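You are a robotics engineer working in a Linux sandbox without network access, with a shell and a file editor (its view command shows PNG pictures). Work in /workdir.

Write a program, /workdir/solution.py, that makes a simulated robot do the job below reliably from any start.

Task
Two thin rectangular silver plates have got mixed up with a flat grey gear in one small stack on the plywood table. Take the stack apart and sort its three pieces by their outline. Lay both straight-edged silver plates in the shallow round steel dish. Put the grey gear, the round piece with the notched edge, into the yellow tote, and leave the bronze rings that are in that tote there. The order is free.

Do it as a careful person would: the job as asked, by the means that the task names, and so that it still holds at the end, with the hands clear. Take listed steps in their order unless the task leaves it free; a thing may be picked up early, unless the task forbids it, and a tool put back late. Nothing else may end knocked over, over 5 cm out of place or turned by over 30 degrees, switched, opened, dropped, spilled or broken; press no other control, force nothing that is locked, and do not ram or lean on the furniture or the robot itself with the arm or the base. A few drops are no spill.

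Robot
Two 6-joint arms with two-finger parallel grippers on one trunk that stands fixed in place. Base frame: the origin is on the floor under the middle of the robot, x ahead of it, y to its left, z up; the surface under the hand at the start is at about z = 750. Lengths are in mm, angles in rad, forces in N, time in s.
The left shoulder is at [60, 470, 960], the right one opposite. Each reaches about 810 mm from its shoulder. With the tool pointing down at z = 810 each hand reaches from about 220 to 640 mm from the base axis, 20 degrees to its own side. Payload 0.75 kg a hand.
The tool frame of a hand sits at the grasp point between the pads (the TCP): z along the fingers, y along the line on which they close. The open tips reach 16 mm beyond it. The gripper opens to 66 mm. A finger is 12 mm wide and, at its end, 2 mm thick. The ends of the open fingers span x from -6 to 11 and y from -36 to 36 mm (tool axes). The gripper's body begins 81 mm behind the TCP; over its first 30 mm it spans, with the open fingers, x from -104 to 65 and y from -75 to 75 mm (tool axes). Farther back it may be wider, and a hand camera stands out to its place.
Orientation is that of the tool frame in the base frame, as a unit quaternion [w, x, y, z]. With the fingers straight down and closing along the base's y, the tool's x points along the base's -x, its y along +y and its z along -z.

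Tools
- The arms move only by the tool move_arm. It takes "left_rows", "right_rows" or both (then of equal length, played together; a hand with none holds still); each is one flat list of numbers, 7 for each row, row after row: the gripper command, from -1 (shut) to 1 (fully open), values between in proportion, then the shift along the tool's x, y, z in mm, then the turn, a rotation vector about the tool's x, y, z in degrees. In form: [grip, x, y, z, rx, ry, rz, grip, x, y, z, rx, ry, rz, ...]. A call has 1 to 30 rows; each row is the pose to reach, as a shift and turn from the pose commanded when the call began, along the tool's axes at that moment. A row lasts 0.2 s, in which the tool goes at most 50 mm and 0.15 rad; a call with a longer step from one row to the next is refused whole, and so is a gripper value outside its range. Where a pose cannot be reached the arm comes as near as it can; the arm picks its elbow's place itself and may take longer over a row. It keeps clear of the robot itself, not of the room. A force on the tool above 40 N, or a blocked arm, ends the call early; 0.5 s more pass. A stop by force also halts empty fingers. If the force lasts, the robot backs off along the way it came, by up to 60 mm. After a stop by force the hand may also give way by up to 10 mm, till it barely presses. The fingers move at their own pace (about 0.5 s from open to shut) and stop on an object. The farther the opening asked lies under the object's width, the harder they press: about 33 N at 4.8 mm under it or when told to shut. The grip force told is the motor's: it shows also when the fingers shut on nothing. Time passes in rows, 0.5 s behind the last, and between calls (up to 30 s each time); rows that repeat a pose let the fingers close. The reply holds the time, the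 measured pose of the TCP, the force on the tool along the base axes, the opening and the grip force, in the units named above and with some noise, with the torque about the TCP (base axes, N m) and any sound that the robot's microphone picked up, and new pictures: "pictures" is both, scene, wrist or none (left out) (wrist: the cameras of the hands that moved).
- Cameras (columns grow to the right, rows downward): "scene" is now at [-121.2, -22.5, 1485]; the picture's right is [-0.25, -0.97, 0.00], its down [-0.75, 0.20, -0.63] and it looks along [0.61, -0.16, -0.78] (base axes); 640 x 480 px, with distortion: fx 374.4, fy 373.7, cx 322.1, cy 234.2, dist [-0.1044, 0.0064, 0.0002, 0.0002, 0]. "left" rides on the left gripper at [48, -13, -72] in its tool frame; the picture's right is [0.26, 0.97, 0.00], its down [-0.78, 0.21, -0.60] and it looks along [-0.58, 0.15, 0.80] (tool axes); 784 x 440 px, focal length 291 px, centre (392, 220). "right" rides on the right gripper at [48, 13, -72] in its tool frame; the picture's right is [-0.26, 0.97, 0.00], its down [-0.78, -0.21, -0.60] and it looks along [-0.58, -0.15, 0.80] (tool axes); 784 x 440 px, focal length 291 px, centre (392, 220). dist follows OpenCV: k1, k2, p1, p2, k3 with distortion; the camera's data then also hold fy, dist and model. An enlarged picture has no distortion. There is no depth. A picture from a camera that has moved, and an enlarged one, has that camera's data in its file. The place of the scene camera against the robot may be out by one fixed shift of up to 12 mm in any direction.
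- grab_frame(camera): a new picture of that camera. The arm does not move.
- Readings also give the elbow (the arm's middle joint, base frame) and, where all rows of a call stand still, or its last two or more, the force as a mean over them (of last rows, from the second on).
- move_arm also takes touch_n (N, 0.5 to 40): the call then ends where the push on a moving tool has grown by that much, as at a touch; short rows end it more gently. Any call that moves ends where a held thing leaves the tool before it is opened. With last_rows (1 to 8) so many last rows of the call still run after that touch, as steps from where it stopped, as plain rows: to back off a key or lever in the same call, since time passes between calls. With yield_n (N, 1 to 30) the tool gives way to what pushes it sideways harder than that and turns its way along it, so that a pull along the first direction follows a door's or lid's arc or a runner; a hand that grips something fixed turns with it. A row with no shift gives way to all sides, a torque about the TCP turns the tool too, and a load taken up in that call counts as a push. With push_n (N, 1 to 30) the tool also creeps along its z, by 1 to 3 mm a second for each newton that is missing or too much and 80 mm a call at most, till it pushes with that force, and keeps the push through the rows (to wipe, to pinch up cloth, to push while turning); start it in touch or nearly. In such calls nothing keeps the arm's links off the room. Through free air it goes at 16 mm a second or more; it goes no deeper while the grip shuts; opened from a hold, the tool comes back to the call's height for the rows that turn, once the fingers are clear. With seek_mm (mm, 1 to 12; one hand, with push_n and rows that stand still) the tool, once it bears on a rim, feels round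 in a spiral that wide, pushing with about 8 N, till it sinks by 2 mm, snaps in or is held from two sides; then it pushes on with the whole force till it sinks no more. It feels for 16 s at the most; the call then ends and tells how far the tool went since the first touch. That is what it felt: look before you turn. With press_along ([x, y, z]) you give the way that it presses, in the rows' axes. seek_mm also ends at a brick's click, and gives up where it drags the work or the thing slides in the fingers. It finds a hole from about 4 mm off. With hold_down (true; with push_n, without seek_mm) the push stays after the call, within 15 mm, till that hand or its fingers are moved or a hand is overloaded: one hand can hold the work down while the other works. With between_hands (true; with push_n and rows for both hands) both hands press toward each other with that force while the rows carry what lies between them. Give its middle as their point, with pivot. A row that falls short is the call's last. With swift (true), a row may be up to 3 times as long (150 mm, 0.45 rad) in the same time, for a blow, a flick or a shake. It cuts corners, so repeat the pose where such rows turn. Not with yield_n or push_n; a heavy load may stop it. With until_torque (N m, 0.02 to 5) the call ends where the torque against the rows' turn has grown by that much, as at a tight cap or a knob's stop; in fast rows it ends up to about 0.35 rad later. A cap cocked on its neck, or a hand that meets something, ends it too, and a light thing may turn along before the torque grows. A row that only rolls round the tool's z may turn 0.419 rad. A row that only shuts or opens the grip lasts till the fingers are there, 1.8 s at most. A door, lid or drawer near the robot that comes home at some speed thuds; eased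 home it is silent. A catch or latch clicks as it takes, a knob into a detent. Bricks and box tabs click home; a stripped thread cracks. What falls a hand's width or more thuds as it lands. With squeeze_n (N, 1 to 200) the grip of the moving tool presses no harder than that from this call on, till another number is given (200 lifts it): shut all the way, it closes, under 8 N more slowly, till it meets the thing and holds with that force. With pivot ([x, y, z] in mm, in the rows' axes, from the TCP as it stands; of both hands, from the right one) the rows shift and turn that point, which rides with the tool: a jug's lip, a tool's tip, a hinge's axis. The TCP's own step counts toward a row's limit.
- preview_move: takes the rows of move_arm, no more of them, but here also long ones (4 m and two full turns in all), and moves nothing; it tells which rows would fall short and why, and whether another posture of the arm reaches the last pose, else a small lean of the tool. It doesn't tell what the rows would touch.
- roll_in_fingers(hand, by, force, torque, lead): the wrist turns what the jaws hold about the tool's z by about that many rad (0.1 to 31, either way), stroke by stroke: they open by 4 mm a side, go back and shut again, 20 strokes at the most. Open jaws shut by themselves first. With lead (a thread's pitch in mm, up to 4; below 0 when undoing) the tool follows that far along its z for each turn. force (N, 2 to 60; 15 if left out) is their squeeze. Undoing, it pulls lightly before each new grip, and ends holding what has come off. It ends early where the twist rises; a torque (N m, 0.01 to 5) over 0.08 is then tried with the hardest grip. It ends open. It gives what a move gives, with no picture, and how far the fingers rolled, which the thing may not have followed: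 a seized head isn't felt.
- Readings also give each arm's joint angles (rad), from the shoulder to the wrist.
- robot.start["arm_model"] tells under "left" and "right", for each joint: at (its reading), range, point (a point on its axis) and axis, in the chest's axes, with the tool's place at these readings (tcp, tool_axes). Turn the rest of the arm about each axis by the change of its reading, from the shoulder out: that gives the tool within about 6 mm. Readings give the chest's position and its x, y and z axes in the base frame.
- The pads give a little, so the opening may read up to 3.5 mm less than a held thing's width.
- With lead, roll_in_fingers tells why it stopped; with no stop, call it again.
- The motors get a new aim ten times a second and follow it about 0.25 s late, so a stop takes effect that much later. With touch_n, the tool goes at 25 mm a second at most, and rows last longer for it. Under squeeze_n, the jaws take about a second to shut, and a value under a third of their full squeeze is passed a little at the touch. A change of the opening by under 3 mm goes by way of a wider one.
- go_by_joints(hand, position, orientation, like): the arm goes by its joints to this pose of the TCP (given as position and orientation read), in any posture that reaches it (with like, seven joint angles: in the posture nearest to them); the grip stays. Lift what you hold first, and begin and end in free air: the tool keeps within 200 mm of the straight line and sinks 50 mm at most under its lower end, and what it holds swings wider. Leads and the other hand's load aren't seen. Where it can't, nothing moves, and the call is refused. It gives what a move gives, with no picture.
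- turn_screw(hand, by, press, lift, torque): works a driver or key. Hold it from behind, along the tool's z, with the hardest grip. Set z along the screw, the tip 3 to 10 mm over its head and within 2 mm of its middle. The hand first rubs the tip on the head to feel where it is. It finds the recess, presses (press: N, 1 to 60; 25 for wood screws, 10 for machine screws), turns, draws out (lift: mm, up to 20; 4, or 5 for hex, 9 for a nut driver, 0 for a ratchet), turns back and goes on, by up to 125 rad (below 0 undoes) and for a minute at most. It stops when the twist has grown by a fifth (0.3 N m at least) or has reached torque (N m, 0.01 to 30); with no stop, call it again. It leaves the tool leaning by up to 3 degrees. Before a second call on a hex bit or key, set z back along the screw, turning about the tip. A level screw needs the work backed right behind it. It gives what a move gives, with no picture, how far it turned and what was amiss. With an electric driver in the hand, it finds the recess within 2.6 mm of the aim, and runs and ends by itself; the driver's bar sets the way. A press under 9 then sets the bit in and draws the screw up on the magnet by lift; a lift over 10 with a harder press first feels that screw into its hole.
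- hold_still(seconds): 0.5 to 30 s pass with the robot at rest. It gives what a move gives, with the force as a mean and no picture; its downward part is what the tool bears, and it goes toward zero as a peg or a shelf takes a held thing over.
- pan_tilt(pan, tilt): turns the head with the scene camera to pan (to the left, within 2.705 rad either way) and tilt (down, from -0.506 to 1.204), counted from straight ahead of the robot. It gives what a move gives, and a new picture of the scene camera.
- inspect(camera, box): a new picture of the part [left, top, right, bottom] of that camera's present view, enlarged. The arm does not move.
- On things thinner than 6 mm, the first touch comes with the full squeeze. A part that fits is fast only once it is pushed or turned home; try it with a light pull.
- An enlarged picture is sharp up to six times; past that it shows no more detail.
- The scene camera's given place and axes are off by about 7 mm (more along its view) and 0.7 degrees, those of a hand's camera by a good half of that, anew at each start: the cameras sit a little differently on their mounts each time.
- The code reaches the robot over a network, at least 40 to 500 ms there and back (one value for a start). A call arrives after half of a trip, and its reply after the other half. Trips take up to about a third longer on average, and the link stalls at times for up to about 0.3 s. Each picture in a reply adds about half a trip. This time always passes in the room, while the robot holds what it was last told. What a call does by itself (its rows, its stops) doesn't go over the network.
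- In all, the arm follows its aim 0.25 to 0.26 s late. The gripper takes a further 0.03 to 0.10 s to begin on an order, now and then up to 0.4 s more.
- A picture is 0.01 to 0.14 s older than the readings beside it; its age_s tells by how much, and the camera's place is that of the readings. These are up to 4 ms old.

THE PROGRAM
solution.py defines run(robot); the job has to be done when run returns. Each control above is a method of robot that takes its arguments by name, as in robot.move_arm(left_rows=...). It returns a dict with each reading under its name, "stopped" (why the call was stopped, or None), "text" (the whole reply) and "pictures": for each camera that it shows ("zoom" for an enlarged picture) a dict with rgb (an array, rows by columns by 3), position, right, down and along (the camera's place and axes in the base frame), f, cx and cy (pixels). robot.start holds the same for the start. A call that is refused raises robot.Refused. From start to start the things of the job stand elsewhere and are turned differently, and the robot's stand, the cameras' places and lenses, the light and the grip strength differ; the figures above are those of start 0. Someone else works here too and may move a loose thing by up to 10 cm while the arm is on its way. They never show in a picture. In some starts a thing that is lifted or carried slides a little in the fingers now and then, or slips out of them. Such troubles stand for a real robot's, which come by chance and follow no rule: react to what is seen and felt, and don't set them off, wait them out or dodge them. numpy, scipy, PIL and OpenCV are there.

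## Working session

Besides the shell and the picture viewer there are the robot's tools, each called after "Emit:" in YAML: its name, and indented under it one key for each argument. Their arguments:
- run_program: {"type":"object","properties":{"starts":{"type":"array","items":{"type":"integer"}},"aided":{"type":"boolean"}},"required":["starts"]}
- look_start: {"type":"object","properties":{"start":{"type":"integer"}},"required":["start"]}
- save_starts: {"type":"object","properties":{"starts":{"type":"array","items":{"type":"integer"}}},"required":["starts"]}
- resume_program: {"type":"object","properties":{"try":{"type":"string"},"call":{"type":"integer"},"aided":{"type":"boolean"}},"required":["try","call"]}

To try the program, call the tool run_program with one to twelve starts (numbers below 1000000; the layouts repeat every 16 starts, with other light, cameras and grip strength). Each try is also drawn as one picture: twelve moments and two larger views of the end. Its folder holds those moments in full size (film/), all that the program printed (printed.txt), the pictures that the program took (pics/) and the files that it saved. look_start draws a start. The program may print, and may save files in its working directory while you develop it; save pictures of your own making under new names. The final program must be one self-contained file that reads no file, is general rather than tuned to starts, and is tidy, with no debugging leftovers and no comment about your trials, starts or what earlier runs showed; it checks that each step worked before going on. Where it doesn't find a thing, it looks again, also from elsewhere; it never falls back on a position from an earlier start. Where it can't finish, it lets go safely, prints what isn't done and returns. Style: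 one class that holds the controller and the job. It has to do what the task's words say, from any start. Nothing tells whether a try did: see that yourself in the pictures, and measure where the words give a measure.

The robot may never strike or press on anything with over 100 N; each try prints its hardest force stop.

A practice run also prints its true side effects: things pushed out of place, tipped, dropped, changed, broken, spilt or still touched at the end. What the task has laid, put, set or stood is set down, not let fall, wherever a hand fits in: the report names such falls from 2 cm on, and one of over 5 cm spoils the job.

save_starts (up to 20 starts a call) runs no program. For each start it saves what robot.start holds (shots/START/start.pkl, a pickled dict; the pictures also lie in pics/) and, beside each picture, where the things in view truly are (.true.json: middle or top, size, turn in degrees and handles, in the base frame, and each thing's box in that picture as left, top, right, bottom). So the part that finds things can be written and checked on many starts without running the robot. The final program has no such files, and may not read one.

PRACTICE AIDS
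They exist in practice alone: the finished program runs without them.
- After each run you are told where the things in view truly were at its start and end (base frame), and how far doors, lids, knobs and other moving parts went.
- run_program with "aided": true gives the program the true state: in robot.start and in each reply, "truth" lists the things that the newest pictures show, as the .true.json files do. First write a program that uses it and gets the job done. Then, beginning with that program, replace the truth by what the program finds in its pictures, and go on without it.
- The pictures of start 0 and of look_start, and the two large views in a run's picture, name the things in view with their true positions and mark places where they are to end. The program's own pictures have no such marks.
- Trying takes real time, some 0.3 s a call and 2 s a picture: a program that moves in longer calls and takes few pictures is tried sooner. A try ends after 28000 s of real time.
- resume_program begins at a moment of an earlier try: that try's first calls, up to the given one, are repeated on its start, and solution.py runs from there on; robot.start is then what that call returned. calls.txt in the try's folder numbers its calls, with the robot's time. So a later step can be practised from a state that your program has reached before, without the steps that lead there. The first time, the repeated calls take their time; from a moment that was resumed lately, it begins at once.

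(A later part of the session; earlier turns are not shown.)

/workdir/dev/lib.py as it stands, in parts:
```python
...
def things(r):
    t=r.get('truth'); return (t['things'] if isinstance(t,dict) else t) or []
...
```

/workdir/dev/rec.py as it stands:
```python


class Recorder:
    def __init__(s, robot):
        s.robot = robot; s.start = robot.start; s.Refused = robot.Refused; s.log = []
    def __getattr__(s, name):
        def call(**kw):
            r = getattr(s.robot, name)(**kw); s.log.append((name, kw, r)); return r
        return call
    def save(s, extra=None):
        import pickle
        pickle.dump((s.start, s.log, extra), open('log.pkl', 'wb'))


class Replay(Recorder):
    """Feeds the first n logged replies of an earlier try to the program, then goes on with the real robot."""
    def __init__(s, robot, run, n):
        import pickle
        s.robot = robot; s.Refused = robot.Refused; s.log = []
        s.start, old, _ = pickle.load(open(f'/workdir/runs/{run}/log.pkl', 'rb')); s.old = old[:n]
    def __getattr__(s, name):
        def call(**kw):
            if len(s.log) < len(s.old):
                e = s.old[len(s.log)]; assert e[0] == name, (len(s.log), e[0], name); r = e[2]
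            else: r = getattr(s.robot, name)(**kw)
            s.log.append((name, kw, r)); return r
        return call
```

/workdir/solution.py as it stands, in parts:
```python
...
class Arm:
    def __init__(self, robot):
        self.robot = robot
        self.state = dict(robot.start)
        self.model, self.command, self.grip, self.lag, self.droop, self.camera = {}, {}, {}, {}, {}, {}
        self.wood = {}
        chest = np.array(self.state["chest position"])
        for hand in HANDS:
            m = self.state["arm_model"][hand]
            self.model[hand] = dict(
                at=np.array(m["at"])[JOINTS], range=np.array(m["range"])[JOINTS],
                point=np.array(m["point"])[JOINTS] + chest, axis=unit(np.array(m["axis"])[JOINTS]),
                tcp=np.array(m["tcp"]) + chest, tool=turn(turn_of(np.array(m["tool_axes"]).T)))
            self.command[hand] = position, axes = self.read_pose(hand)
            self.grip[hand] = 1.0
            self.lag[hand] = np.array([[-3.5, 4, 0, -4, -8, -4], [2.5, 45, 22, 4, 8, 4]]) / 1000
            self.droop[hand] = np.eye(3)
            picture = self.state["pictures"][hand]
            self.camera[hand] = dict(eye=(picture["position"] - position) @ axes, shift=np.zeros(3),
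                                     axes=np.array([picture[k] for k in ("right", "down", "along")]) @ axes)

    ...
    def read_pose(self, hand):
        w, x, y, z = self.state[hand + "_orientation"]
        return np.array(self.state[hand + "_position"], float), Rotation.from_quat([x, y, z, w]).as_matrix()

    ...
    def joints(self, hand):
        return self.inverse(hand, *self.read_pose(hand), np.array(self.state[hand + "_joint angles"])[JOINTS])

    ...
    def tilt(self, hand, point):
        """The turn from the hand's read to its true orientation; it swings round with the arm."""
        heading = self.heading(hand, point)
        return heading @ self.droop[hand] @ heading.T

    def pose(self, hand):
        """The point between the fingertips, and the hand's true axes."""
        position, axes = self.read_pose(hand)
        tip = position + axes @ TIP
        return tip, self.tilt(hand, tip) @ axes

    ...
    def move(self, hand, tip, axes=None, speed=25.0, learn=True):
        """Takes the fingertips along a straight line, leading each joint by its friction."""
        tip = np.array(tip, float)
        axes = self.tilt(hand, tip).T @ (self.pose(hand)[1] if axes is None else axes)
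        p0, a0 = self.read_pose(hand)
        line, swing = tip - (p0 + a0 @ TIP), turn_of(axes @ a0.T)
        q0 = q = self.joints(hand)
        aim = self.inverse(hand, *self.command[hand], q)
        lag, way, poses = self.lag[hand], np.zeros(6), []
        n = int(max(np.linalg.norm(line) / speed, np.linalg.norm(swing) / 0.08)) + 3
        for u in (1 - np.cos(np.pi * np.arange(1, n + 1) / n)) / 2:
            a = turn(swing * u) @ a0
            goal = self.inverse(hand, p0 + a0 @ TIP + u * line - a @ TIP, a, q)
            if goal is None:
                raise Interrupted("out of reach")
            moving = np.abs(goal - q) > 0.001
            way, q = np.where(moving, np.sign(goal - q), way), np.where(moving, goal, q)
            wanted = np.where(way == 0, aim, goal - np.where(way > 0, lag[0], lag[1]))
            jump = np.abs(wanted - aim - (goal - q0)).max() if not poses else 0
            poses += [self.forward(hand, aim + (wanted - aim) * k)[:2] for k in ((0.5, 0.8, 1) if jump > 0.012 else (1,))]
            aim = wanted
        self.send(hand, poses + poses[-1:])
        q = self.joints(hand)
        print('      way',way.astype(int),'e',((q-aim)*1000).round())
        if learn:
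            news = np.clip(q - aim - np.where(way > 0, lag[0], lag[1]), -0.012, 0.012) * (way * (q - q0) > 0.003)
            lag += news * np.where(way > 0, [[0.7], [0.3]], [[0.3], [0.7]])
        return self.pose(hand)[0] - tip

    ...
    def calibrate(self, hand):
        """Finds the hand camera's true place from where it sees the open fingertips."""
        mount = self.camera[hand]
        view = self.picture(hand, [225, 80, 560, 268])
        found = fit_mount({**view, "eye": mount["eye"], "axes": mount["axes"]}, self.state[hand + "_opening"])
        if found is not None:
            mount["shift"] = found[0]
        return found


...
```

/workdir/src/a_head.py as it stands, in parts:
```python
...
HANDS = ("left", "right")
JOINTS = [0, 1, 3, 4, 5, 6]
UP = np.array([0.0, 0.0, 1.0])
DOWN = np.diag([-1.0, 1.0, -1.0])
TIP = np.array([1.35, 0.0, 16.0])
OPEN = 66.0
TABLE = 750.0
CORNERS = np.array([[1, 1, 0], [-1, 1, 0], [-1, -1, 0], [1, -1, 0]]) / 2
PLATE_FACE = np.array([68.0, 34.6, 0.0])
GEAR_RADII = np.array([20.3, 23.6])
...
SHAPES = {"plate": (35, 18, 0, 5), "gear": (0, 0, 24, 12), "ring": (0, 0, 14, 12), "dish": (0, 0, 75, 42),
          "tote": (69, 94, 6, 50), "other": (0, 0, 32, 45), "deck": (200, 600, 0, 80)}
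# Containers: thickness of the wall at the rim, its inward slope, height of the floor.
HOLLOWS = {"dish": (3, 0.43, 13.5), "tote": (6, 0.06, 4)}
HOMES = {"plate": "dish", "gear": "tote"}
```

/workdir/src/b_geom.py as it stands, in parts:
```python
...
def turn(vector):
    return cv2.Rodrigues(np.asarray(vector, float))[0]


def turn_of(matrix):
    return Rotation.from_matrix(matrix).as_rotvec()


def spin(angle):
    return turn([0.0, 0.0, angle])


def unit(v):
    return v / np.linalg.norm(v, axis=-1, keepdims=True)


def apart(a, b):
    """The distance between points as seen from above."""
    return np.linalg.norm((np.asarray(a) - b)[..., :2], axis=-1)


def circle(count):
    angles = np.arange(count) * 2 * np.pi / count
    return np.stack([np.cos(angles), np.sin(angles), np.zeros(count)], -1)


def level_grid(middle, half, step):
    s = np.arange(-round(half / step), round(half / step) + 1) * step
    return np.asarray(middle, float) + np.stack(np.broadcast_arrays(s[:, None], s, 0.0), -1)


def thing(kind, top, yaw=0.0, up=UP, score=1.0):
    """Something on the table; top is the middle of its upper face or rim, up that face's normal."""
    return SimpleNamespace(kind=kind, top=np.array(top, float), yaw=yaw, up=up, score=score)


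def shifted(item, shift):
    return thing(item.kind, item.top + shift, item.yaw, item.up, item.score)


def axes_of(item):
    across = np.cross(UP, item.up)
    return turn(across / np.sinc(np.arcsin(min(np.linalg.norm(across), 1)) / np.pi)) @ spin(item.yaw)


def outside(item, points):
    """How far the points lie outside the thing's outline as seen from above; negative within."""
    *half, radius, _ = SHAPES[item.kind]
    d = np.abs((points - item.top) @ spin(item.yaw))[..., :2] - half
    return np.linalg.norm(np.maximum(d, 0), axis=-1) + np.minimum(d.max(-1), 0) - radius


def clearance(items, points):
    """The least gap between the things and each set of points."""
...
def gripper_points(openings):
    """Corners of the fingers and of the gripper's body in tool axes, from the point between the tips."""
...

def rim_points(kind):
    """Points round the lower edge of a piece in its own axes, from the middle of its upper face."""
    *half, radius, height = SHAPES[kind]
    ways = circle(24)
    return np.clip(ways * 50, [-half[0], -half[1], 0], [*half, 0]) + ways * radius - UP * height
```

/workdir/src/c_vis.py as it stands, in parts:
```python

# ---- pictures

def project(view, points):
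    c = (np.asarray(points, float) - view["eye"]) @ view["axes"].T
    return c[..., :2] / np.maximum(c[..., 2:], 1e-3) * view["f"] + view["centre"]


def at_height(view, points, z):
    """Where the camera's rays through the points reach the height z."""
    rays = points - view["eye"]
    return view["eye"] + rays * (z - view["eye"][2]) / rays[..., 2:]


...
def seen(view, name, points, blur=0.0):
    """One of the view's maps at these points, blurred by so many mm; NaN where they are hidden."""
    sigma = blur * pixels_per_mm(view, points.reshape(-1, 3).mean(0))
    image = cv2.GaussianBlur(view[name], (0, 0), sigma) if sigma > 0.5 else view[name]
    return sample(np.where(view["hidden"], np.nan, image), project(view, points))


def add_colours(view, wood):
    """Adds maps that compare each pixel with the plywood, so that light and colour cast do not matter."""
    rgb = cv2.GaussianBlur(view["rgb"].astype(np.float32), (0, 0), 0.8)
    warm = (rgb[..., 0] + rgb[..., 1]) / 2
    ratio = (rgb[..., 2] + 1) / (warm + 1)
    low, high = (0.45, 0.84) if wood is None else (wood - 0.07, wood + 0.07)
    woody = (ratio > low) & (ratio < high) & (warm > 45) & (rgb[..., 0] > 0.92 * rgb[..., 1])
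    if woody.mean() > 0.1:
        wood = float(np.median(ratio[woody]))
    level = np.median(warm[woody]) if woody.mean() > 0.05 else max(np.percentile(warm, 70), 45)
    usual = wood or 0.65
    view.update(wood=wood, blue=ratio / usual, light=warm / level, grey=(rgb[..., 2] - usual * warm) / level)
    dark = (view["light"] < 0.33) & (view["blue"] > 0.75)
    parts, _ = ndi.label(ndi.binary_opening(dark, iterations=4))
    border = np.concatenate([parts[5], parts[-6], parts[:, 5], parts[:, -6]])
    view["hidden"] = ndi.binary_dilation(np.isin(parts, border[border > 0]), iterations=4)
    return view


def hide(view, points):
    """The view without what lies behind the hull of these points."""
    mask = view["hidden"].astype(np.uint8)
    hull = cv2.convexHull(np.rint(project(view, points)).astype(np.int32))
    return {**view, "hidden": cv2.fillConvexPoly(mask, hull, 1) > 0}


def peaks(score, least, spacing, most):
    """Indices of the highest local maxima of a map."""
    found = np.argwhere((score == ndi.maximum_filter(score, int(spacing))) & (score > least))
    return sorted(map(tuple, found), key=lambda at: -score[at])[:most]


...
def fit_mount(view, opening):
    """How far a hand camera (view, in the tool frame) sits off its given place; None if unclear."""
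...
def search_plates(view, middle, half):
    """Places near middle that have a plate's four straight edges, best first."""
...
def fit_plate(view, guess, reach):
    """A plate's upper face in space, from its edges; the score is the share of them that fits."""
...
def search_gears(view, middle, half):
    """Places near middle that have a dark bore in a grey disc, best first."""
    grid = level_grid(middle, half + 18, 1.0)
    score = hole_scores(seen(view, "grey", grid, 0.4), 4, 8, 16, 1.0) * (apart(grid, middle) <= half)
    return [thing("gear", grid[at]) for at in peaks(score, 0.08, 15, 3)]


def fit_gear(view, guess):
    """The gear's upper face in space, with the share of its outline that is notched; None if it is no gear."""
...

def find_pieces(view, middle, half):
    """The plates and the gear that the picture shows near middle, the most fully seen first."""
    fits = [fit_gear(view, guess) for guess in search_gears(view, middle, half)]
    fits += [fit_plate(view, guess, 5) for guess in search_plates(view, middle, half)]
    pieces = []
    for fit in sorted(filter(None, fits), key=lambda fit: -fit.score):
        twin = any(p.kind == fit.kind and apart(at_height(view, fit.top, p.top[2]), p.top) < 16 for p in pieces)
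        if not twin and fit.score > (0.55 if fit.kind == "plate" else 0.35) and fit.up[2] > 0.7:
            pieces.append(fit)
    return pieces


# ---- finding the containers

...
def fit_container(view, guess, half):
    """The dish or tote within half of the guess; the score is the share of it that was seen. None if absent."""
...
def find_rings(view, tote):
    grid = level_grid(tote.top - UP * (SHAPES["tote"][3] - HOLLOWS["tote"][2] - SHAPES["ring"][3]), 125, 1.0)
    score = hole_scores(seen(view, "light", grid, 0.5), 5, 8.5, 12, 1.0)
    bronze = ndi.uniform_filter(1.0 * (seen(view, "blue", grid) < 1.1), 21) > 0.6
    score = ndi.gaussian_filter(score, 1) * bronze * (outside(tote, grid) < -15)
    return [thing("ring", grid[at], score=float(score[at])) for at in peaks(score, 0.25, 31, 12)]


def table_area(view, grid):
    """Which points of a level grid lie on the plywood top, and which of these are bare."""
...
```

```bash
cd /workdir; python3 - <<'E'
import re
p='src/a_head.py'; s=open(p).read()
s=s.replace('"tote": (69, 94, 6, 50)','"tote": (70, 95, 6, 50)')
s=s.replace('OPEN = 66.0\n','OPEN = 66.0\nHAND_LENGTH = 216.0\nHOVER = 840.0\n')
s+='''COUNTS = {"plate": 2, "gear": 1}
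WIDTHS = {"plate": (31.5, 38.0), "gear": (39.0, 49.5)}
IMPOSSIBLE = 100.0
'''
open(p,'w').write(s)
p='src/b_geom.py'; s=open(p).read()
s=s.replace('''def turn_of(matrix):''','''def turns(vectors):
    return Rotation.from_rotvec(vectors).as_matrix()


def turn_of(matrix):''')
s=s.replace('''def unit(v):''','''def wrap(angle):
    return (angle + np.pi) % (2 * np.pi) - np.pi


def unit(v):''')
s=s.replace('''def shifted(item, shift):
    return thing(item.kind, item.top + shift, item.yaw, item.up, item.score)


''','''def floor_of(container):
    return container.top[2] - SHAPES[container.kind][3] + HOLLOWS[container.kind][2]


''')
s=s[:s.index('def rim_points')]+'''def body_points(kind):
    """Points on the underside of a piece in its own axes, from the middle of its upper face."""
    *half, radius, height = SHAPES[kind]
    ways = circle(24)
    rim = np.clip(ways * 50, [-half[0], -half[1], 0], [*half, 0]) + ways * radius
    return np.vstack([rim, rim[::3] / 2]) - UP * height


def hull_of(piece):
    """Points on the upper face and on the underside of a piece."""
    below = body_points(piece.kind)
    return piece.top + np.vstack([below * [1, 1, 0], below]) @ axes_of(piece).T


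def lies_on(upper, lower):
    face = np.split(hull_of(upper), 2)[0]
    over = face[outside(lower, face) < -1]
    return len(over) > 0 and np.mean((over - lower.top) @ lower.up) > 2


# ---- the arms

def forward(arm, q):
    """The pose of the TCP and its Jacobian at these joint angles."""
    rotation, shift, axes, points = np.eye(3), np.zeros(3), [], []
    for axis, point, angle in zip(arm.axis, arm.point, q - arm.at):
        axes.append(rotation @ axis)
        points.append(rotation @ point + shift)
        joint = turn(axis * angle)
        rotation, shift = rotation @ joint, shift + rotation @ (point - joint @ point)
    tcp = rotation @ arm.tcp + shift
    return tcp, rotation @ arm.tool, np.hstack([np.cross(axes, tcp - np.array(points)), axes]).T


def inverse(arm, position, axes, q):
    q = np.array(q, float)
    for _ in range(40):
        p, a, jacobian = forward(arm, q)
        error = np.r_[position - p, turn_of(axes @ a.T)]
        if np.abs(error * [1, 1, 1, 500, 500, 500]).max() < 0.03:
            return q
        step = np.linalg.lstsq(jacobian, error, rcond=None)[0]
        q += step / max(1, np.abs(step).max() / 0.3)
    raise RuntimeError("a pose is out of reach")


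def heading(arm, points):
    d = points - arm.shoulder
    return np.arctan2(d[..., 1], d[..., 0])


def yaw_of(arm, tips, axes):
    """The hand's turn about the vertical, counted so that the wrist need not roll past its stop."""
    ahead = heading(arm, tips)
    return ahead + wrap(np.arctan2(-axes[..., 0, 1], axes[..., 1, 1]) - ahead)


def pitched(angles):
    """Hand axes with the fingers swung forward, away from the camera, about the line on which they close."""
    return turns(np.multiply.outer(angles, [0, -1, 0])) @ DOWN


def leaning(arm, points, angles):
    """Turns about the points that bring the wrist toward the shoulder."""
    return turns(np.cross(unit((points - arm.shoulder) * [1, 1, 0]), UP) * np.asarray(angles)[..., None])


def lean_needed(arm, points):
    return np.arcsin(np.clip((apart(points, arm.shoulder) - 560) / HAND_LENGTH, 0, 1))


def strain(arm, tips, axes):
    """The cost of hand poses; it grows toward full stretch and toward the end of the wrist's roll."""
    stretch = np.linalg.norm(tips + 70 * UP - HAND_LENGTH * axes[..., 2] - arm.shoulder, axis=-1)
    roll = np.abs(yaw_of(arm, tips, axes) - heading(arm, tips))
    return ((np.maximum(stretch - 555, 0) / 15) ** 2 + (roll / 1.6) ** 2
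            + IMPOSSIBLE * ((stretch > 592) | (stretch < 220) | (roll > 2.7)))


def within_reach(arm, tip, axes):
    """The nearest point at the same height that the fingertips reach at ease."""
    wrist = tip - HAND_LENGTH * axes[:, 2] - arm.shoulder
    return tip - unit(wrist * [1, 1, 0]) * max(apart(wrist, 0) - np.sqrt(590 ** 2 - wrist[2] ** 2), 0)


def crowding(items, points, weight):
    """The cost of coming near things with each set of points; walls may not be touched at all."""
    walls = clearance([item for item in items if item.kind in ("dish", "tote", "deck", "other")], points)
    small = clearance([item for item in items if item.kind in ("plate", "gear", "ring")], points)
    return 4 * np.exp(-np.maximum(walls, -9) / 3.5) + IMPOSSIBLE * (walls < -2) + weight / (1 + np.exp(small / 1.5))


def combinations(*choices):
    return [grid.ravel() for grid in np.meshgrid(*choices, indexing="ij")]
'''
open(p,'w').write(s)
p='src/c_vis.py'; s=open(p).read()
a=s.index('def find_pieces'); b=s.index('# ---- finding the containers')
s=s[:a]+'''def find_pieces(view, middle, half, expected=()):
    """The plates and the gear that the picture shows near middle, the most fully seen first."""
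    guesses = [*expected, *search_gears(view, middle, half), *search_plates(view, middle, half)]
    fits = [fit_plate(view, guess, 5) if guess.kind == "plate" else fit_gear(view, guess) for guess in guesses]
    pieces = []
    for fit in sorted(filter(None, fits), key=lambda fit: -fit.score):
        twin = any(p.kind == fit.kind and apart(at_height(view, fit.top, p.top[2]), p.top) < 16 for p in pieces)
        sound = abs(fit.top[2] - middle[2]) < 0.09 * (view["eye"][2] - middle[2]) + 20 and fit.up[2] > 0.6
        if sound and not twin and fit.score > (0.55 if fit.kind == "plate" else 0.35):
            pieces.append(fit)
    return pieces


'''+s[b:]
s=s.replace("tote.top - UP * (SHAPES[\"tote\"][3] - HOLLOWS[\"tote\"][2] - SHAPES[\"ring\"][3])","[*tote.top[:2], floor_of(tote) + SHAPES[\"ring\"][3]]").replace("peaks(score, 0.25, 31, 12)","peaks(score, 0.33, 31, 12)")
open(p,'w').write(s)
E
cat > src/d_job.py <<'E'


# ---- the controller and the job

class Sorter:
    """Looks at the table, carries the uppermost stray piece to its container, and looks again."""

    def __init__(self, robot):
        self.robot = robot
        self.state = dict(robot.start)
        self.arms = [self.describe(hand) for hand in HANDS]
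        self.arm = self.arms[0]
        self.head = None
        self.wood = {}
        self.things = []
        self.bare_spots = np.zeros((0, 3))
        self.origin = np.zeros(3)
        self.held = None
        self.last_held = np.array([330.0, 0.0, TABLE])
        self.sorted = dict.fromkeys(COUNTS, 0)
        self.misses = 0
        self.random = np.random.default_rng(0)

    def describe(self, hand):
        """An arm's geometry, and first guesses of what is learnt about it on the way."""
        model, picture = self.state["arm_model"][hand], self.state["pictures"][hand]
        chest = np.array(self.state["chest position"])
        arm = SimpleNamespace(
            name=hand, at=np.array(model["at"])[JOINTS], point=np.array(model["point"])[JOINTS] + chest,
            axis=unit(np.array(model["axis"])[JOINTS]), tcp=np.array(model["tcp"]) + chest,
            tool=turn(turn_of(np.array(model["tool_axes"]).T)), command=None, grip=1.0, parked=False,
            lag=np.array([[-3.5, 4, 0, -4, -8, -4], [2.5, 45, 22, 4, 8, 4]]) / 1000,
            droop=np.eye(3), offset=np.zeros(3), mount_shift=np.zeros(3), calibrated=False)
        position, axes = self.read_pose(arm)
        arm.shoulder = arm.point[1]
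        arm.eye = (picture["position"] - position) @ axes
        arm.sight = np.array([picture[k] for k in ("right", "down", "along")]) @ axes
        return arm

    # ---- readings

    def read_pose(self, arm):
        w, x, y, z = self.state[arm.name + "_orientation"]
        return np.array(self.state[arm.name + "_position"], float), Rotation.from_quat([x, y, z, w]).as_matrix()

    def joints(self):
        angles = np.array(self.state[self.arm.name + "_joint angles"])[JOINTS]
        return inverse(self.arm, *self.read_pose(self.arm), angles)

    def opening(self):
        return self.state[self.arm.name + "_opening"]

    def tilt(self, tip):
        """The turn from the hand's read to its true orientation; it swings round with the arm."""
        swing = spin(heading(self.arm, tip))
        return swing @ self.arm.droop @ swing.T

    def pose(self):
        """The point between the fingertips, and the hand's true axes."""
        position, axes = self.read_pose(self.arm)
        tip = position + axes @ TIP
        return tip, self.tilt(tip) @ axes

    def load(self):
        """The held piece where it is now."""
        tip, axes = self.pose()
        own = axes @ pitched(self.held.pitch).T
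        return thing(self.held.kind, tip + axes @ self.held.offset, np.arctan2(-own[0, 1], own[1, 1]), own[:, 2])

    # ---- motion

    def note(self, reply):
        """Takes in a reply, and raises if the call was cut short or the held piece is gone."""
        self.state.update(reply)
        if reply["stopped"]:
            self.arm.command = None
        if self.held:
            self.last_held = self.load().top - self.origin
            if self.opening() < 3:
                kind, self.held = self.held.kind, None
                raise RuntimeError(f"the {kind} slipped out of the fingers")
        if reply["stopped"]:
            raise RuntimeError(reply["stopped"])

    def play(self, steps):
        """Plays rows, each a shift and a turn in tool axes."""
        rows = [float(v) for shift, swing in steps for v in (self.arm.grip, *shift, *np.degrees(swing))]
        self.note(self.robot.move_arm(**{self.arm.name + "_rows": rows}, pictures="none"))

    def send(self, poses):
        """Commands the TCP through these poses."""
        steps, (p0, a0) = [], self.arm.command
        for p, a in poses:
            w = turn_of(a0.T @ a)
            n = int(max(np.linalg.norm(p - p0) / 45, np.linalg.norm(w) / 0.14)) + 1
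            steps += [(p0 + (p - p0) * i / n, a0 @ turn(w * i / n)) for i in range(1, n + 1)]
            p0, a0 = p, a
        for first in range(0, len(steps), 30):
            batch, (p0, a0) = steps[first:first + 30], self.arm.command
            self.arm.command = batch[-1]
            self.play([((p - p0) @ a0, turn_of(a0.T @ a)) for p, a in batch])

    def regain(self):
        """At the start and after a stop: lifts the hand clear and gives it a pose that it is known to aim at."""
        tip, axes = self.pose()
        if tip[2] < HOVER:
            way = (within_reach(self.arm, np.r_[tip[:2], HOVER], axes) - tip) @ axes
            self.play([(way * share, np.zeros(3)) for share in np.linspace(0.1, 1, 10)])
        position, axes = self.read_pose(self.arm)
        self.note(self.robot.go_by_joints(
            hand=self.arm.name, position=(position + 10 * UP).tolist(), like=self.state[self.arm.name + "_joint angles"],
            orientation=np.roll(Rotation.from_matrix(axes).as_quat(), 1).tolist()))
        self.arm.command = position + 10 * UP, axes

    def move(self, tip, axes, speed=25.0, learn=True):
        """Takes the fingertips along a straight line, leading each joint by its friction."""
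        arm = self.arm
        if arm.command is None:
            self.regain()
        arm.parked = False
        axes = self.tilt(tip).T @ axes
        p0, a0 = self.read_pose(arm)
        tip0 = p0 + a0 @ TIP
        twist = yaw_of(arm, tip, axes) - yaw_of(arm, tip0, a0)
        swing = turn_of(axes @ (spin(twist) @ a0).T)
        q0 = q = self.joints()
        aim = inverse(arm, *arm.command, q)
        way, poses = np.zeros(6), []
        n = int(max(np.linalg.norm(tip - tip0) / speed, (abs(twist) + np.linalg.norm(swing)) / 0.08)) + 3
        for u in (1 - np.cos(np.pi * np.arange(1, n + 1) / n)) / 2:
            a = turn(swing * u) @ spin(twist * u) @ a0
            goal = inverse(arm, tip0 + u * (tip - tip0) - a @ TIP, a, q)
            moving = np.abs(goal - q) > 0.001
            way, q = np.where(moving, np.sign(goal - q), way), np.where(moving, goal, q)
            wanted = np.where(way == 0, aim, goal - np.where(way > 0, *arm.lag))
            sudden = not poses and np.abs(wanted - aim - (goal - q0)).max() > 0.012
            poses += [forward(arm, aim + (wanted - aim) * k)[:2] for k in ((0.5, 0.8, 1) if sudden else (1,))]
            aim = wanted
        self.send(poses + poses[-1:])
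        if learn:
            q = self.joints()
            news = np.clip(q - aim - np.where(way > 0, *arm.lag), -0.012, 0.012) * (way * (q - q0) > 0.003)
            arm.lag += news * np.where(way > 0, [[0.7], [0.3]], [[0.3], [0.7]])

    def rise(self, z, speed=10.0):
        if self.arm.command is None:
            self.regain()
        tip, axes = self.pose()
        if tip[2] < z - 3:
            self.move(within_reach(self.arm, np.r_[tip[:2], z], axes), axes, speed)

    def feel_down(self, lowest):
        """Lowers the fingertips in small steps; tells whether something bore them above the lowest height."""
        z = self.pose()[0][2]
        while z > lowest:
            position, axes = self.arm.command
            self.send([(position - UP * step, axes) for step in (1.2, 2.4)])
            before, z = z, self.pose()[0][2]
            if before - z < 0.6:
                return True
        return False

    def jaws(self, opening, rows=3):
        self.arm.grip = float(np.clip(2 * opening / OPEN - 1, -1, 1))
        self.send([self.arm.command] * rows)

    def take_up(self, arm):
        """Makes this the working arm: parks the other and shifts what is known to where this one finds it."""
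        if arm is not self.arm:
            self.park()
        self.arm = arm
        self.shift_things(arm.offset - self.origin)

    def park(self):
        """Takes the empty hand out of the scene camera's view."""
        if not self.arm.parked:
            self.rise(HOVER + 10)
            self.arm.grip = 1.0
            self.move(self.arm.shoulder * [1, 0.9, 1] + [190, 0, 75], DOWN, 35)
            self.arm.parked = True

    # ---- cameras

    def picture(self, camera, box=None):
        if box is None:
            picture = self.robot.grab_frame(camera=camera)["pictures"][camera]
        else:
            picture = self.robot.inspect(camera=camera, box=[int(v) for v in box])["pictures"]["zoom"]
        view = view_of(picture)
        if camera in HANDS:
            axes = turn(turn_of(view["axes"].T @ self.arm.sight))
            tip = view["eye"] + axes @ (TIP - self.arm.eye)
            view.update(self.hand_camera(tip, self.tilt(tip) @ axes))
        self.wood[camera] = add_colours(view, self.wood.get(camera))["wood"]
        return view

    def hand_camera(self, tip, axes):
        return dict(eye=tip + axes @ (self.arm.eye + self.arm.mount_shift - TIP), axes=self.arm.sight @ axes.T)

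    def close_up(self, camera, middle, half):
        """A picture enlarged to a square round a point."""
        view = self.head
        if camera in HANDS:
            view = {**view_of(self.robot.start["pictures"][camera]), **self.hand_camera(*self.pose())}
        pixels = project(view, middle + CORNERS * 2 * half)
        size = np.array(view["rgb"].shape[1::-1])
        low = np.clip(pixels.min(0), 0, size - 80)
        return self.picture(camera, [*low, *np.clip(pixels.max(0), low + 80, size)])

    def calibrate(self):
        """Finds the hand camera's true place from where it sees the open fingertips."""
        view = self.picture(self.arm.name, [225, 80, 560, 268])
        shift = fit_mount({**view, "eye": self.arm.eye, "axes": self.arm.sight}, self.opening())
        if shift is not None:
            self.arm.mount_shift, self.arm.calibrated = shift, True

    def level(self, pieces):
        """Corrects the hand's tilt, and the pieces just measured with it, by one of them that lies flat."""
        flat = [piece for piece in pieces if piece.up[2] > np.cos(0.13)]
        if flat:
            tip, _ = self.pose()
            best = max(flat, key=lambda piece: piece.score + (piece.kind == "plate"))
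            fix, swing = turn(np.cross(best.up, UP)), spin(heading(self.arm, tip))
            self.arm.droop = swing.T @ fix @ swing @ self.arm.droop
            for piece in pieces:
                piece.top, piece.up = tip + fix @ (piece.top - tip), fix @ piece.up

    # ---- what lies where

    def known(self, *kinds):
        return [item for item in self.things if item.kind in kinds]

    def within(self, container):
        return [item for item in self.known("ring", *COUNTS) if outside(container, item.top) < -8]

    def strays(self):
        return [piece for piece in self.known(*COUNTS) if outside(self.known(HOMES[piece.kind])[0], piece.top) > -8]

    def undone(self):
        return [f"{COUNTS[kind] - count} {kind} not seen in the {HOMES[kind]}"
                for kind, count in self.sorted.items() if count < COUNTS[kind]]

    def shift_things(self, shift):
        self.origin = self.origin + shift
        for item in self.things:
            item.top = item.top + shift

    def forget(self, items):
        self.things = [item for item in self.things if not any(item is gone for gone in items)]

    def remember(self, items):
        """Newly seen things replace what was known of their kind at their places."""
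        self.forget([old for old in self.things for new in items
                     if old.kind == new.kind and apart(old.top, new.top) < 24])
        self.things += items

    def count_sorted(self):
        for kind, home in HOMES.items():
            there = sum(item.kind == kind for item in self.within(self.known(home)[0]))
            self.sorted[kind] = min(max(self.sorted[kind], there), COUNTS[kind])

    def scene_pieces(self, view, middle, half):
        """Pieces near middle; the scene camera is too far off to tell their height or tilt."""
        return [thing(piece.kind, at_height(view, piece.top, middle[2]), piece.yaw, score=piece.score)
                for piece in find_pieces(view, middle, half)]

    def overview(self):
        """A picture of the table and the two containers in it; the head turns till both are found."""
        for pan in (0.0, 0.3, -0.3):
            reply = self.robot.pan_tilt(pan=pan, tilt=0.9)
            self.note(reply)
            self.head = view_of(reply["pictures"]["scene"])
            view = self.close_up("scene", np.array([540.0, 0.0, TABLE]), 340)
            guesses = [thing(kind, [450, 0, TABLE + SHAPES[kind][3]]) for kind in HOLLOWS]
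            found = [fit_container(view, guess, 400) for guess in guesses]
            if all(found):
                for container, guess in zip(found, guesses):
                    container.top = at_height(view, container.top, guess.top[2])
                return view, found
        raise RuntimeError("the dish and the tote are not both in view")

    def survey(self):
        """Parks the arms and maps the table afresh with the scene camera."""
        for arm in self.arms:
            self.take_up(arm)
            self.park()
        view, containers = self.overview()
        self.things, self.origin = [thing("deck", [-10, 0, TABLE + SHAPES["deck"][3]]), *containers], np.zeros(3)
        grid = level_grid([450, 0, TABLE + 8], 450, 3)
        area, bare = table_area(view, grid)
        for container in containers:
            middle = np.r_[container.top[:2], floor_of(container) + 8]
            close = self.close_up("scene", middle, 125 if container.kind == "tote" else 90)
            self.remember(self.scene_pieces(close, middle, 85 if container.kind == "tote" else 55))
            self.remember(find_rings(close, container) if container.kind == "tote" else [])
            area &= np.min([outside(container, at_height(view, grid, z)) for z in (TABLE, container.top[2])], 0) > 6
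        free = ndi.distance_transform_edt(area & bare) * 3 > 50
        self.bare_spots = grid[::3, ::3][free[::3, ::3]] - 8 * UP
        blobs, count = ndi.label(ndi.binary_opening(area & ~bare, iterations=2))
        for points in (grid[blobs == k + 1] for k in range(count)):
            middle = (points.min(0) + points.max(0)) / 2 + 6 * UP
            half = np.clip(apart(points, middle).max(), 25, 90)
            pieces = self.scene_pieces(self.close_up("scene", middle, half + 40), middle, half)
            self.remember(pieces)
            if not pieces and len(points) > 90:
                self.things.append(thing("other", np.r_[middle[:2], TABLE + SHAPES["other"][3]]))
        self.count_sorted()

    def track(self, view, container, half):
        """Finds a container again in the hand camera's view; tells how far it was off, or None if it is not seen."""
        found = fit_container(view, container, half)
        if found is None:
            return None
        shift, swing = (found.top - container.top) * [1, 1, 0], found.yaw - container.yaw
        for item in [*self.within(container), container]:
            item.top, item.yaw = container.top + shift + spin(swing) @ (item.top - container.top), item.yaw + swing
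        return apart(shift, 0)

    def look_into(self, container):
        """Measures a container and what is in it with the hand camera; returns as track does."""
        view = self.picture(self.arm.name)
        if self.held:
            piece = self.load()
            view = hide(view, piece.top + (hull_of(piece) - piece.top) * 1.1)
        off = self.track(view, container, 130)
        if off is not None:
            middle = np.r_[container.top[:2], floor_of(container) + 8]
            self.remember(find_pieces(view, middle, 85 if container.kind == "tote" else 55))
            self.remember(find_rings(view, container) if container.kind == "tote" else [])
        return off

    def search(self):
        """Looks into the containers and over the table with the hand cameras, till the missing pieces turn up."""
        places = np.array([[x, y, TABLE] for x in (240, 350, 460, 570) for y in range(-300, 301, 120)])
        places = sorted([*places, *(item.top - self.origin for item in self.known("other"))],
                        key=lambda place: apart(place, self.last_held))
        homes = [self.known(home)[0].top - self.origin for kind, home in HOMES.items() if self.sorted[kind] < COUNTS[kind]]
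        for place in homes + places:
            self.take_up(min(self.arms, key=lambda arm: apart(place, arm.shoulder)))
            arm, middle = self.arm, np.r_[(place + self.origin)[:2], TABLE + 12]
            axes = leaning(arm, middle, min(lean_needed(arm, middle), 0.6)) @ spin(heading(arm, middle)) @ DOWN
            self.move(within_reach(arm, middle - 135 * axes[:, 2] + 25 * axes[:, 0], axes), axes)
            self.remember(find_pieces(self.picture(arm.name), middle, 95))
            self.count_sorted()
            if self.strays() or not self.undone():
                return

    # ---- picking

    def plan_grasp(self, arm, piece):
        """The best way for this arm to grip the piece, with an eye to reaching its container afterwards."""
        if piece.kind == "plate":
            choices = ([0, np.pi], [0, 12, 25], [52, 45])
        else:
            choices = (np.arange(24) * np.pi / 12, [0], [OPEN, 57])
        yaw, back, opening, pitch = combinations(*choices, np.radians(np.arange(-30, 36, 5)))
        frames = axes_of(piece) @ turns(np.outer(yaw, UP))
        axes = frames @ pitched(pitch)
        depth = 8.5 - 5 * np.abs(np.sin(pitch))
        tips = piece.top - back[:, None] * frames[..., 0] - depth[:, None] * frames[..., 2]
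        fingers = np.array([gripper_points([wide, WIDTHS[piece.kind][1] - 2]) for wide in choices[2]])
        points = tips[:, None] + fingers[1 * (opening != choices[2][0])] @ axes.transpose(0, 2, 1)
        others = [item for item in self.things if item is not piece]
        shortfall = np.maximum(lean_needed(arm, self.known(HOMES[piece.kind])[0].top) - back / HAND_LENGTH - pitch, 0)
        cost = (strain(arm, tips, axes) + crowding(others, points, 10) + (pitch / 0.26) ** 2
                + np.minimum(shortfall / 0.2, 5) ** 2 + 0.3 * (choices[2][0] - opening) + 0.1 * (back.max() - back))
        if arm is self.arm and not arm.parked:
            cost += 0.3 * np.linalg.norm(axes - self.pose()[1], axis=(1, 2))
        cost += np.random.default_rng(self.misses).random(len(cost)) * 3 * max(self.misses - 1, 0)
        k = cost.argmin()
        return SimpleNamespace(cost=cost[k], tip=tips[k], axes=axes[k], opening=opening[k], pitch=pitch[k],
                               depth=depth[k], back=back[k])

    def sight_piece(self, guess, half):
        """The uppermost piece at the guess, as the hand camera measures it."""
        pieces = find_pieces(self.close_up(self.arm.name, guess.top, half + 45), guess.top, half, [guess])
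        pieces = [piece for piece in pieces if apart(piece.top, guess.top) < half + 10]
        if not pieces:
            raise RuntimeError(f"the {guess.kind} is not where it was")
        self.level(pieces)
        piece = min(pieces, key=lambda piece: apart(piece.top, guess.top) + 30 * (piece.kind != guess.kind))
        self.forget([guess])
        if half > 30 and piece.kind == guess.kind:
            self.shift_things((piece.top - guess.top) * [1, 1, 0])
            self.arm.offset = self.origin
        self.remember(pieces)
        for _ in pieces:
            piece = next((other for other in pieces if lies_on(other, piece)), piece)
        return piece

    def approach(self, piece):
        """Brings the open fingers to just over the piece, measuring it anew on the way down."""
        stage = 0
        for look in range(10):
            if look == 0:
                self.take_up(min(self.arms, key=lambda arm: self.plan_grasp(arm, piece).cost))
                grasp = self.plan_grasp(self.arm, piece)
            along = grasp.axes[:, 2]
            standoff = ((HOVER - grasp.tip[2]) / -along[2], 43, 20)[stage]
            self.arm.grip = 2 * (grasp.opening if stage else OPEN) / OPEN - 1
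            self.move(within_reach(self.arm, grasp.tip - standoff * along, grasp.axes), grasp.axes, 8 if look else 30)
            if not self.arm.calibrated and stage == 0:
                self.calibrate()
            piece = self.sight_piece(piece, 20 if look else 45)
            if look == 0:
                self.track_neighbours(piece)
            grasp = self.plan_grasp(self.arm, piece)
            if grasp.cost >= IMPOSSIBLE:
                raise RuntimeError(f"the fingers have no room at the {piece.kind}")
            tip, axes = self.pose()
            aside = np.linalg.norm(np.cross(tip - grasp.tip, grasp.axes[:, 2]))
            aligned = aside < 2 + 0.25 * standoff and np.linalg.norm(turn_of(axes.T @ grasp.axes)) < 0.2
            stage = stage + 1 if aligned else max(stage - 1, 0)
            if stage == 3:
                return piece, grasp
        raise RuntimeError(f"the hand does not settle over the {piece.kind}")

    def track_neighbours(self, piece):
        near = [container for container in self.known(*HOLLOWS) if outside(container, piece.top) < 70]
        view = self.picture(self.arm.name) if near else None
        for container in near:
            inside = outside(container, piece.top) < 0
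            self.track(view, container, 40)

    def pick(self, piece):
        self.misses += 1
        piece, grasp = self.approach(piece)
        self.move(grasp.tip, grasp.axes, 5, learn=False)
        self.feel_down(grasp.tip[2] + 3.5)
        if self.pose()[0][2] > grasp.tip[2] + 6:
            raise RuntimeError(f"a finger came down on something beside the {piece.kind}")
        self.jaws(0, 6)
        low, high = WIDTHS[piece.kind]
        if not low < self.opening() < high:
            self.jaws(grasp.opening)
            raise RuntimeError(f"the fingers did not close on the {piece.kind}")
        tip, axes = self.pose()
        self.held = SimpleNamespace(kind=piece.kind, pitch=grasp.pitch, offset=(piece.top - tip) @ axes * [1, 0, 1])
        self.forget([piece])
        self.misses = 0

    # ---- placing

    def measure_load(self):
        """Measures how the piece sits in the fingers."""
        guess = self.load()
        view = self.close_up(self.arm.name, guess.top, 55)
        fit = fit_plate(view, guess, 4) if guess.kind == "plate" else fit_gear(view, guess)
        tip, axes = self.pose()
        if fit and fit.score > 0.35:
            offset, normal = (fit.top - tip) @ axes, fit.up @ axes
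            if abs(offset[1]) < 3 and abs(normal[1]) < 0.2:
                self.held.offset, self.held.pitch = offset, np.arctan2(-normal[0], -normal[2])
                return True
        return False

    def plan_placing(self, container):
        """The best pose at which the held piece touches down in the container, or on the table if that is None."""
        arm, held, now = self.arm, self.held, self.load()
        height, body = SHAPES[held.kind][3], body_points(held.kind)
        if container:
            spots = level_grid([*container.top[:2], floor_of(container)], 78, 3).reshape(-1, 3)
            spots = spots[outside(container, spots) < (-28 if container.kind == "tote" else -44)]
            mates = [item for item in self.within(container) if item.kind == "plate"]
            first_yaw = mates[0].yaw if mates else container.yaw if container.kind == "tote" else now.yaw
        else:
            spots, first_yaw = self.bare_spots + self.origin, 0.0
        index, yaw = combinations(np.arange(len(spots)), first_yaw + np.arange(24) * np.pi / 12)
        tops, frames = spots[index] + UP * height, turns(np.outer(yaw, UP))
        near = [item for item in self.things if outside(item, spots).min() < 150]
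        cost = crowding(near, tops[:, None] + body @ frames.transpose(0, 2, 1), 10)
        cost += (apart(tops, now.top) / 80 + np.abs(wrap(yaw - now.yaw))) * 0.5
        if not container:
            cost += np.abs(tops[:, 1]) / 10 + apart(tops, [330, 0, 0]) / 30
        elif held.kind == "plate" and not mates:
            cost += 0.5 * np.maximum(22 - np.abs(np.sum((tops - container.top) * frames[..., 1], -1)), 0)
        promise = cost + (lean_needed(arm, tops) / 0.25) ** 2 + (wrap(yaw - heading(arm, tops)) / 1.6) ** 2
        best, lean, share = combinations(np.argsort(promise)[:500], np.radians([0, 6, 12, 18, 24, 30]), [1, 0.5, 0])
        axes = leaning(arm, tops[best], lean) @ frames[best] @ pitched(held.pitch * share)
        tips = tops[best] - axes @ held.offset
        load = tips[:, None] + (held.offset + body @ pitched(held.pitch)) @ axes.transpose(0, 2, 1)
        fingers = tips[:, None] + gripper_points([self.opening() + 5]) @ axes.transpose(0, 2, 1)
        lift = (spots[0, 2] - np.minimum(load[..., 2].min(1), fingers[..., 2].min(1)))[:, None] * UP
        cost = (cost[best] + strain(arm, tips + lift, axes) + crowding(near, fingers + lift[:, None], 3)
                + (lift[:, 2] / 6) ** 2 + (lean / 0.3) ** 2 + 0.5 * (1 - share))
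        k = cost.argmin()
        return SimpleNamespace(cost=cost[k], tip=tips[k] + lift[k], axes=axes[k], floor=spots[0, 2],
                               room=clearance(near, np.vstack([load[k], fingers[k]]) + lift[k]))

    def carry_to(self, plan, back=0.0):
        """Carries the piece to over a planned pose, or to so far short of it, just above what stands in the way."""
        tip, axes = self.pose()
        goal = plan.tip + back * unit(plan.axes[:, 0] * [1, 1, 0])
        path = np.linspace(tip, goal, 20)
        ridge = max([TABLE + 25] + [item.top[2] for item in self.things
                                    if item.kind != "deck" and outside(item, path).min() < 75])
        hang = max(plan.tip[2] - plan.floor, tip[2] - hull_of(self.load())[:, 2].min())
        z = ridge + hang + 16 + 0.5 * back
        self.rise(z, 6)
        self.move(within_reach(self.arm, np.r_[goal[:2], z], plan.axes), plan.axes, 18)

    def reach_container(self, container):
        """Brings the piece over its place in the container; returns the plan for it, or None if there is none."""
        unseen = 0
        for _ in range(7):
            plan = self.plan_placing(container)
            if plan.cost >= IMPOSSIBLE or unseen > 2:
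                break
            self.carry_to(plan, 50.0 * unseen)
            self.measure_load()
            off = self.look_into(container)
            unseen = unseen + 1 if off is None else 0
            plan = self.plan_placing(container)
            tip, axes = self.pose()
            if not unseen and apart(tip, plan.tip) < 8 and np.linalg.norm(turn_of(axes.T @ plan.axes)) < 0.15:
                return plan
        return None

    def set_down(self, plan):
        self.move(plan.tip + UP * (3 if plan.room > 2 else 13), plan.axes, 5, learn=False)
        if not self.feel_down(plan.tip[2] - 15):
            raise RuntimeError(f"nothing bears the {self.held.kind}")
        piece, self.held = self.load(), None
        self.jaws(self.opening() + 8)
        tip, axes = self.pose()
        self.move(tip - 12 * axes[:, 2], axes, 4, learn=False)
        self.rise(HOVER + 10)
        self.jaws(OPEN)
        return piece

    def put_on_table(self):
        """Sets the held piece down on a bare spot where either hand can take it again."""
        plan = self.plan_placing(None)
        self.carry_to(plan)
        self.set_down(plan)

    def deliver(self):
        container = self.known(HOMES[self.held.kind])[0]
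        self.rise(self.pose()[0][2] + 30, 5)
        self.measure_load()
        plan = self.reach_container(container)
        if plan is None:
            return self.put_on_table()
        self.move(plan.tip + 22 * UP, plan.axes, 6)
        off = self.look_into(container)
        plan = self.plan_placing(container)
        if off is None or off > 12 or plan.cost >= IMPOSSIBLE:
            raise RuntimeError(f"the {container.kind} is not where it was")
        piece = self.set_down(plan)
        before = self.within(container)
        self.look_into(container)
        if any(item.kind == piece.kind and apart(item.top, piece.top) < 20 and not any(item is old for old in before)
               for item in self.within(container)):
            self.sorted[piece.kind] = min(self.sorted[piece.kind] + 1, COUNTS[piece.kind])

    # ---- the job

    def next_piece(self):
        """The stray piece that lies most freely, or None if there is none to be found."""
        self.survey()
        if self.undone() and not self.strays():
            self.search()
        return max(self.strays(), key=lambda piece: piece.score / (1.0 if piece.kind == "plate" else 0.72), default=None)

    def sort(self):
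        for _ in range(24):
            try:
                if not self.held:
                    piece = self.next_piece()
                    if piece is None:
                        break
                    self.pick(piece)
                self.deliver()
            except (RuntimeError, self.robot.Refused) as trouble:
                print(f"Trying again: {trouble}")
        if self.held:
            self.put_on_table()
        self.park()
        print("Not done: " + "; ".join(self.undone()) if self.undone() else "Done: all three pieces are sorted.")


def run(robot):
    Sorter(robot).sort()
E
python3 - <<'E'
p='/workdir/src/c_vis.py'; s=open(p).read()
s=s.replace('''def project(view, points):''','''def view_of(picture):
    return dict(rgb=picture["rgb"], f=picture["f"], centre=np.array([picture["cx"], picture["cy"]]),
                eye=np.array(picture["position"]), axes=np.array([picture[k] for k in ("right", "down", "along")]))


def project(view, points):''')
open(p,'w').write(s)
E
cat > dev/harness.py <<'E'


# ======== development harness
def _instrument():
    import time
    np.set_printoptions(precision=1, suppress=True, linewidth=220)
    def short(x):
        if isinstance(x, SimpleNamespace):
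            if hasattr(x, 'shoulder'): return x.name
            if hasattr(x, 'top'): return f"<{x.kind} {x.top} y{np.degrees(x.yaw):.0f} t{np.degrees(np.arccos(min(x.up[2],1))):.0f} s{x.score:.2f}>"
            if hasattr(x, 'cost'):
                a = x.axes
                return f"<plan c{x.cost:.1f} {x.tip} y{np.degrees(np.arctan2(-a[0,1],a[1,1])):.0f} t{np.degrees(np.arccos(min(-a[2,2],1))):.0f} " + " ".join(f"{k}={float(getattr(x,k)):.2f}" for k in ('opening','back','pitch','room') if hasattr(x,k)) + ">"
        if isinstance(x, dict): return 'view'
        if isinstance(x, (list, tuple)): return '[' + ', '.join(map(short, x)) + ']'
        if isinstance(x, np.ndarray): return str(x) if x.ndim == 1 else 'A'
        if isinstance(x, float): return f'{x:.1f}'
        return str(x)
    depth = [0]; stack = []
    def wrapm(name, after=None, quiet=False):
        f = getattr(Sorter, name)
        def g(self, *a, **k):
            depth[0] += 1; stack.append(name); a0 = short(a)
            try: r = f(self, *a, **k)
            finally: depth[0] -= 1; stack.pop()
            extra = after(self, a, r) if after else ''
            if not quiet: print(f"{self.state['time']:6.1f} #{len(self.robot.log)} {name} {a0} -> {short(r)} {extra}")
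            return r
        setattr(Sorter, name, g)
    def keep(self, a, v):
        self.robot.views.append((([s for s in stack if s != 'close_up'] or ['-'])[-1], {k: v[k] for k in ('rgb', 'f', 'centre', 'eye', 'axes')}, len(self.robot.log)))
    wrapm('picture', keep, True)
    wrapm('move', lambda s, a, r: f"err {s.pose()[0]-a[0]} F {s.state[s.arm.name+'_contact_force']} o {s.opening()}")
    wrapm('feel_down', lambda s, a, r: f"tip {s.pose()[0]} F {s.state[s.arm.name+'_contact_force']}")
    wrapm('jaws', lambda s, a, r: f"o {s.opening()}")
    wrapm('survey', lambda s, a, r: short([t for t in s.things if t.kind not in ('deck', 'ring')]) + f" rings {len(s.known('ring'))} {s.sorted}")
    wrapm('calibrate', lambda s, a, r: f"{s.arm.mount_shift} {s.arm.calibrated}")
    wrapm('sight_piece', lambda s, a, r: f"droop {np.degrees(turn_of(s.arm.droop))} all {short(s.known('plate','gear'))}")
    wrapm('measure_load', lambda s, a, r: f"{s.held.offset} {np.degrees(s.held.pitch):.0f}")
    wrapm('look_into', lambda s, a, r: short(a[0]) + short([t for t in s.within(a[0]) if t.kind != 'ring']) + f" rings {len(s.known('ring'))}")
    for n in ('plan_grasp', 'plan_placing', 'regain', 'search', 'track_neighbours', 'put_on_table', 'overview'): wrapm(n)
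    if hasattr(Sorter, 'dev_hook'): Sorter.dev_hook()


def run(robot):
    import traceback
    _instrument()
    robot = Replay(robot, *REPLAY) if REPLAY else Recorder(robot)
    robot.views = []
    try: Sorter(robot).sort()
    except Exception: print('CRASH', traceback.format_exc())
    finally: robot.save(robot.views)
E
cat > dev/build.py <<'E'
import sys,glob
s=''.join(open(f).read() for f in sorted(glob.glob('/workdir/src/[a-d]_*.py')))
if sys.argv[1]!='final':
    s+=open('/workdir/dev/rec.py').read()+'\nREPLAY=%r\n'%(((sys.argv[2],int(sys.argv[3])) if sys.argv[1]=='replay' else None),)+open('/workdir/dev/harness.py').read()
    if sys.argv[1]=='extra': s+=open(sys.argv[2]).read()
open('/workdir/solution.py','w').write(s); compile(s,'solution.py','exec'); print(len(s.splitlines()),'lines')
E
python3 dev/build.py dev
```

```text
1218 lines
```

```bash
cd /workdir; python3 - <<'E'
p='src/d_job.py'; s=open(p).read()
s=s.replace('''        view = self.picture(self.arm.name) if near else None
        for container in near:
            inside = outside(container, piece.top) < 0
            self.track(view, container, 40)
''','''        view = self.picture(self.arm.name) if near else None
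        self.forget([piece])
        for container in near:
            self.track(view, container, 40)
        self.remember([piece])
''')
open(p,'w').write(s)
E
python3 dev/build.py dev
```

```text
1219 lines
```

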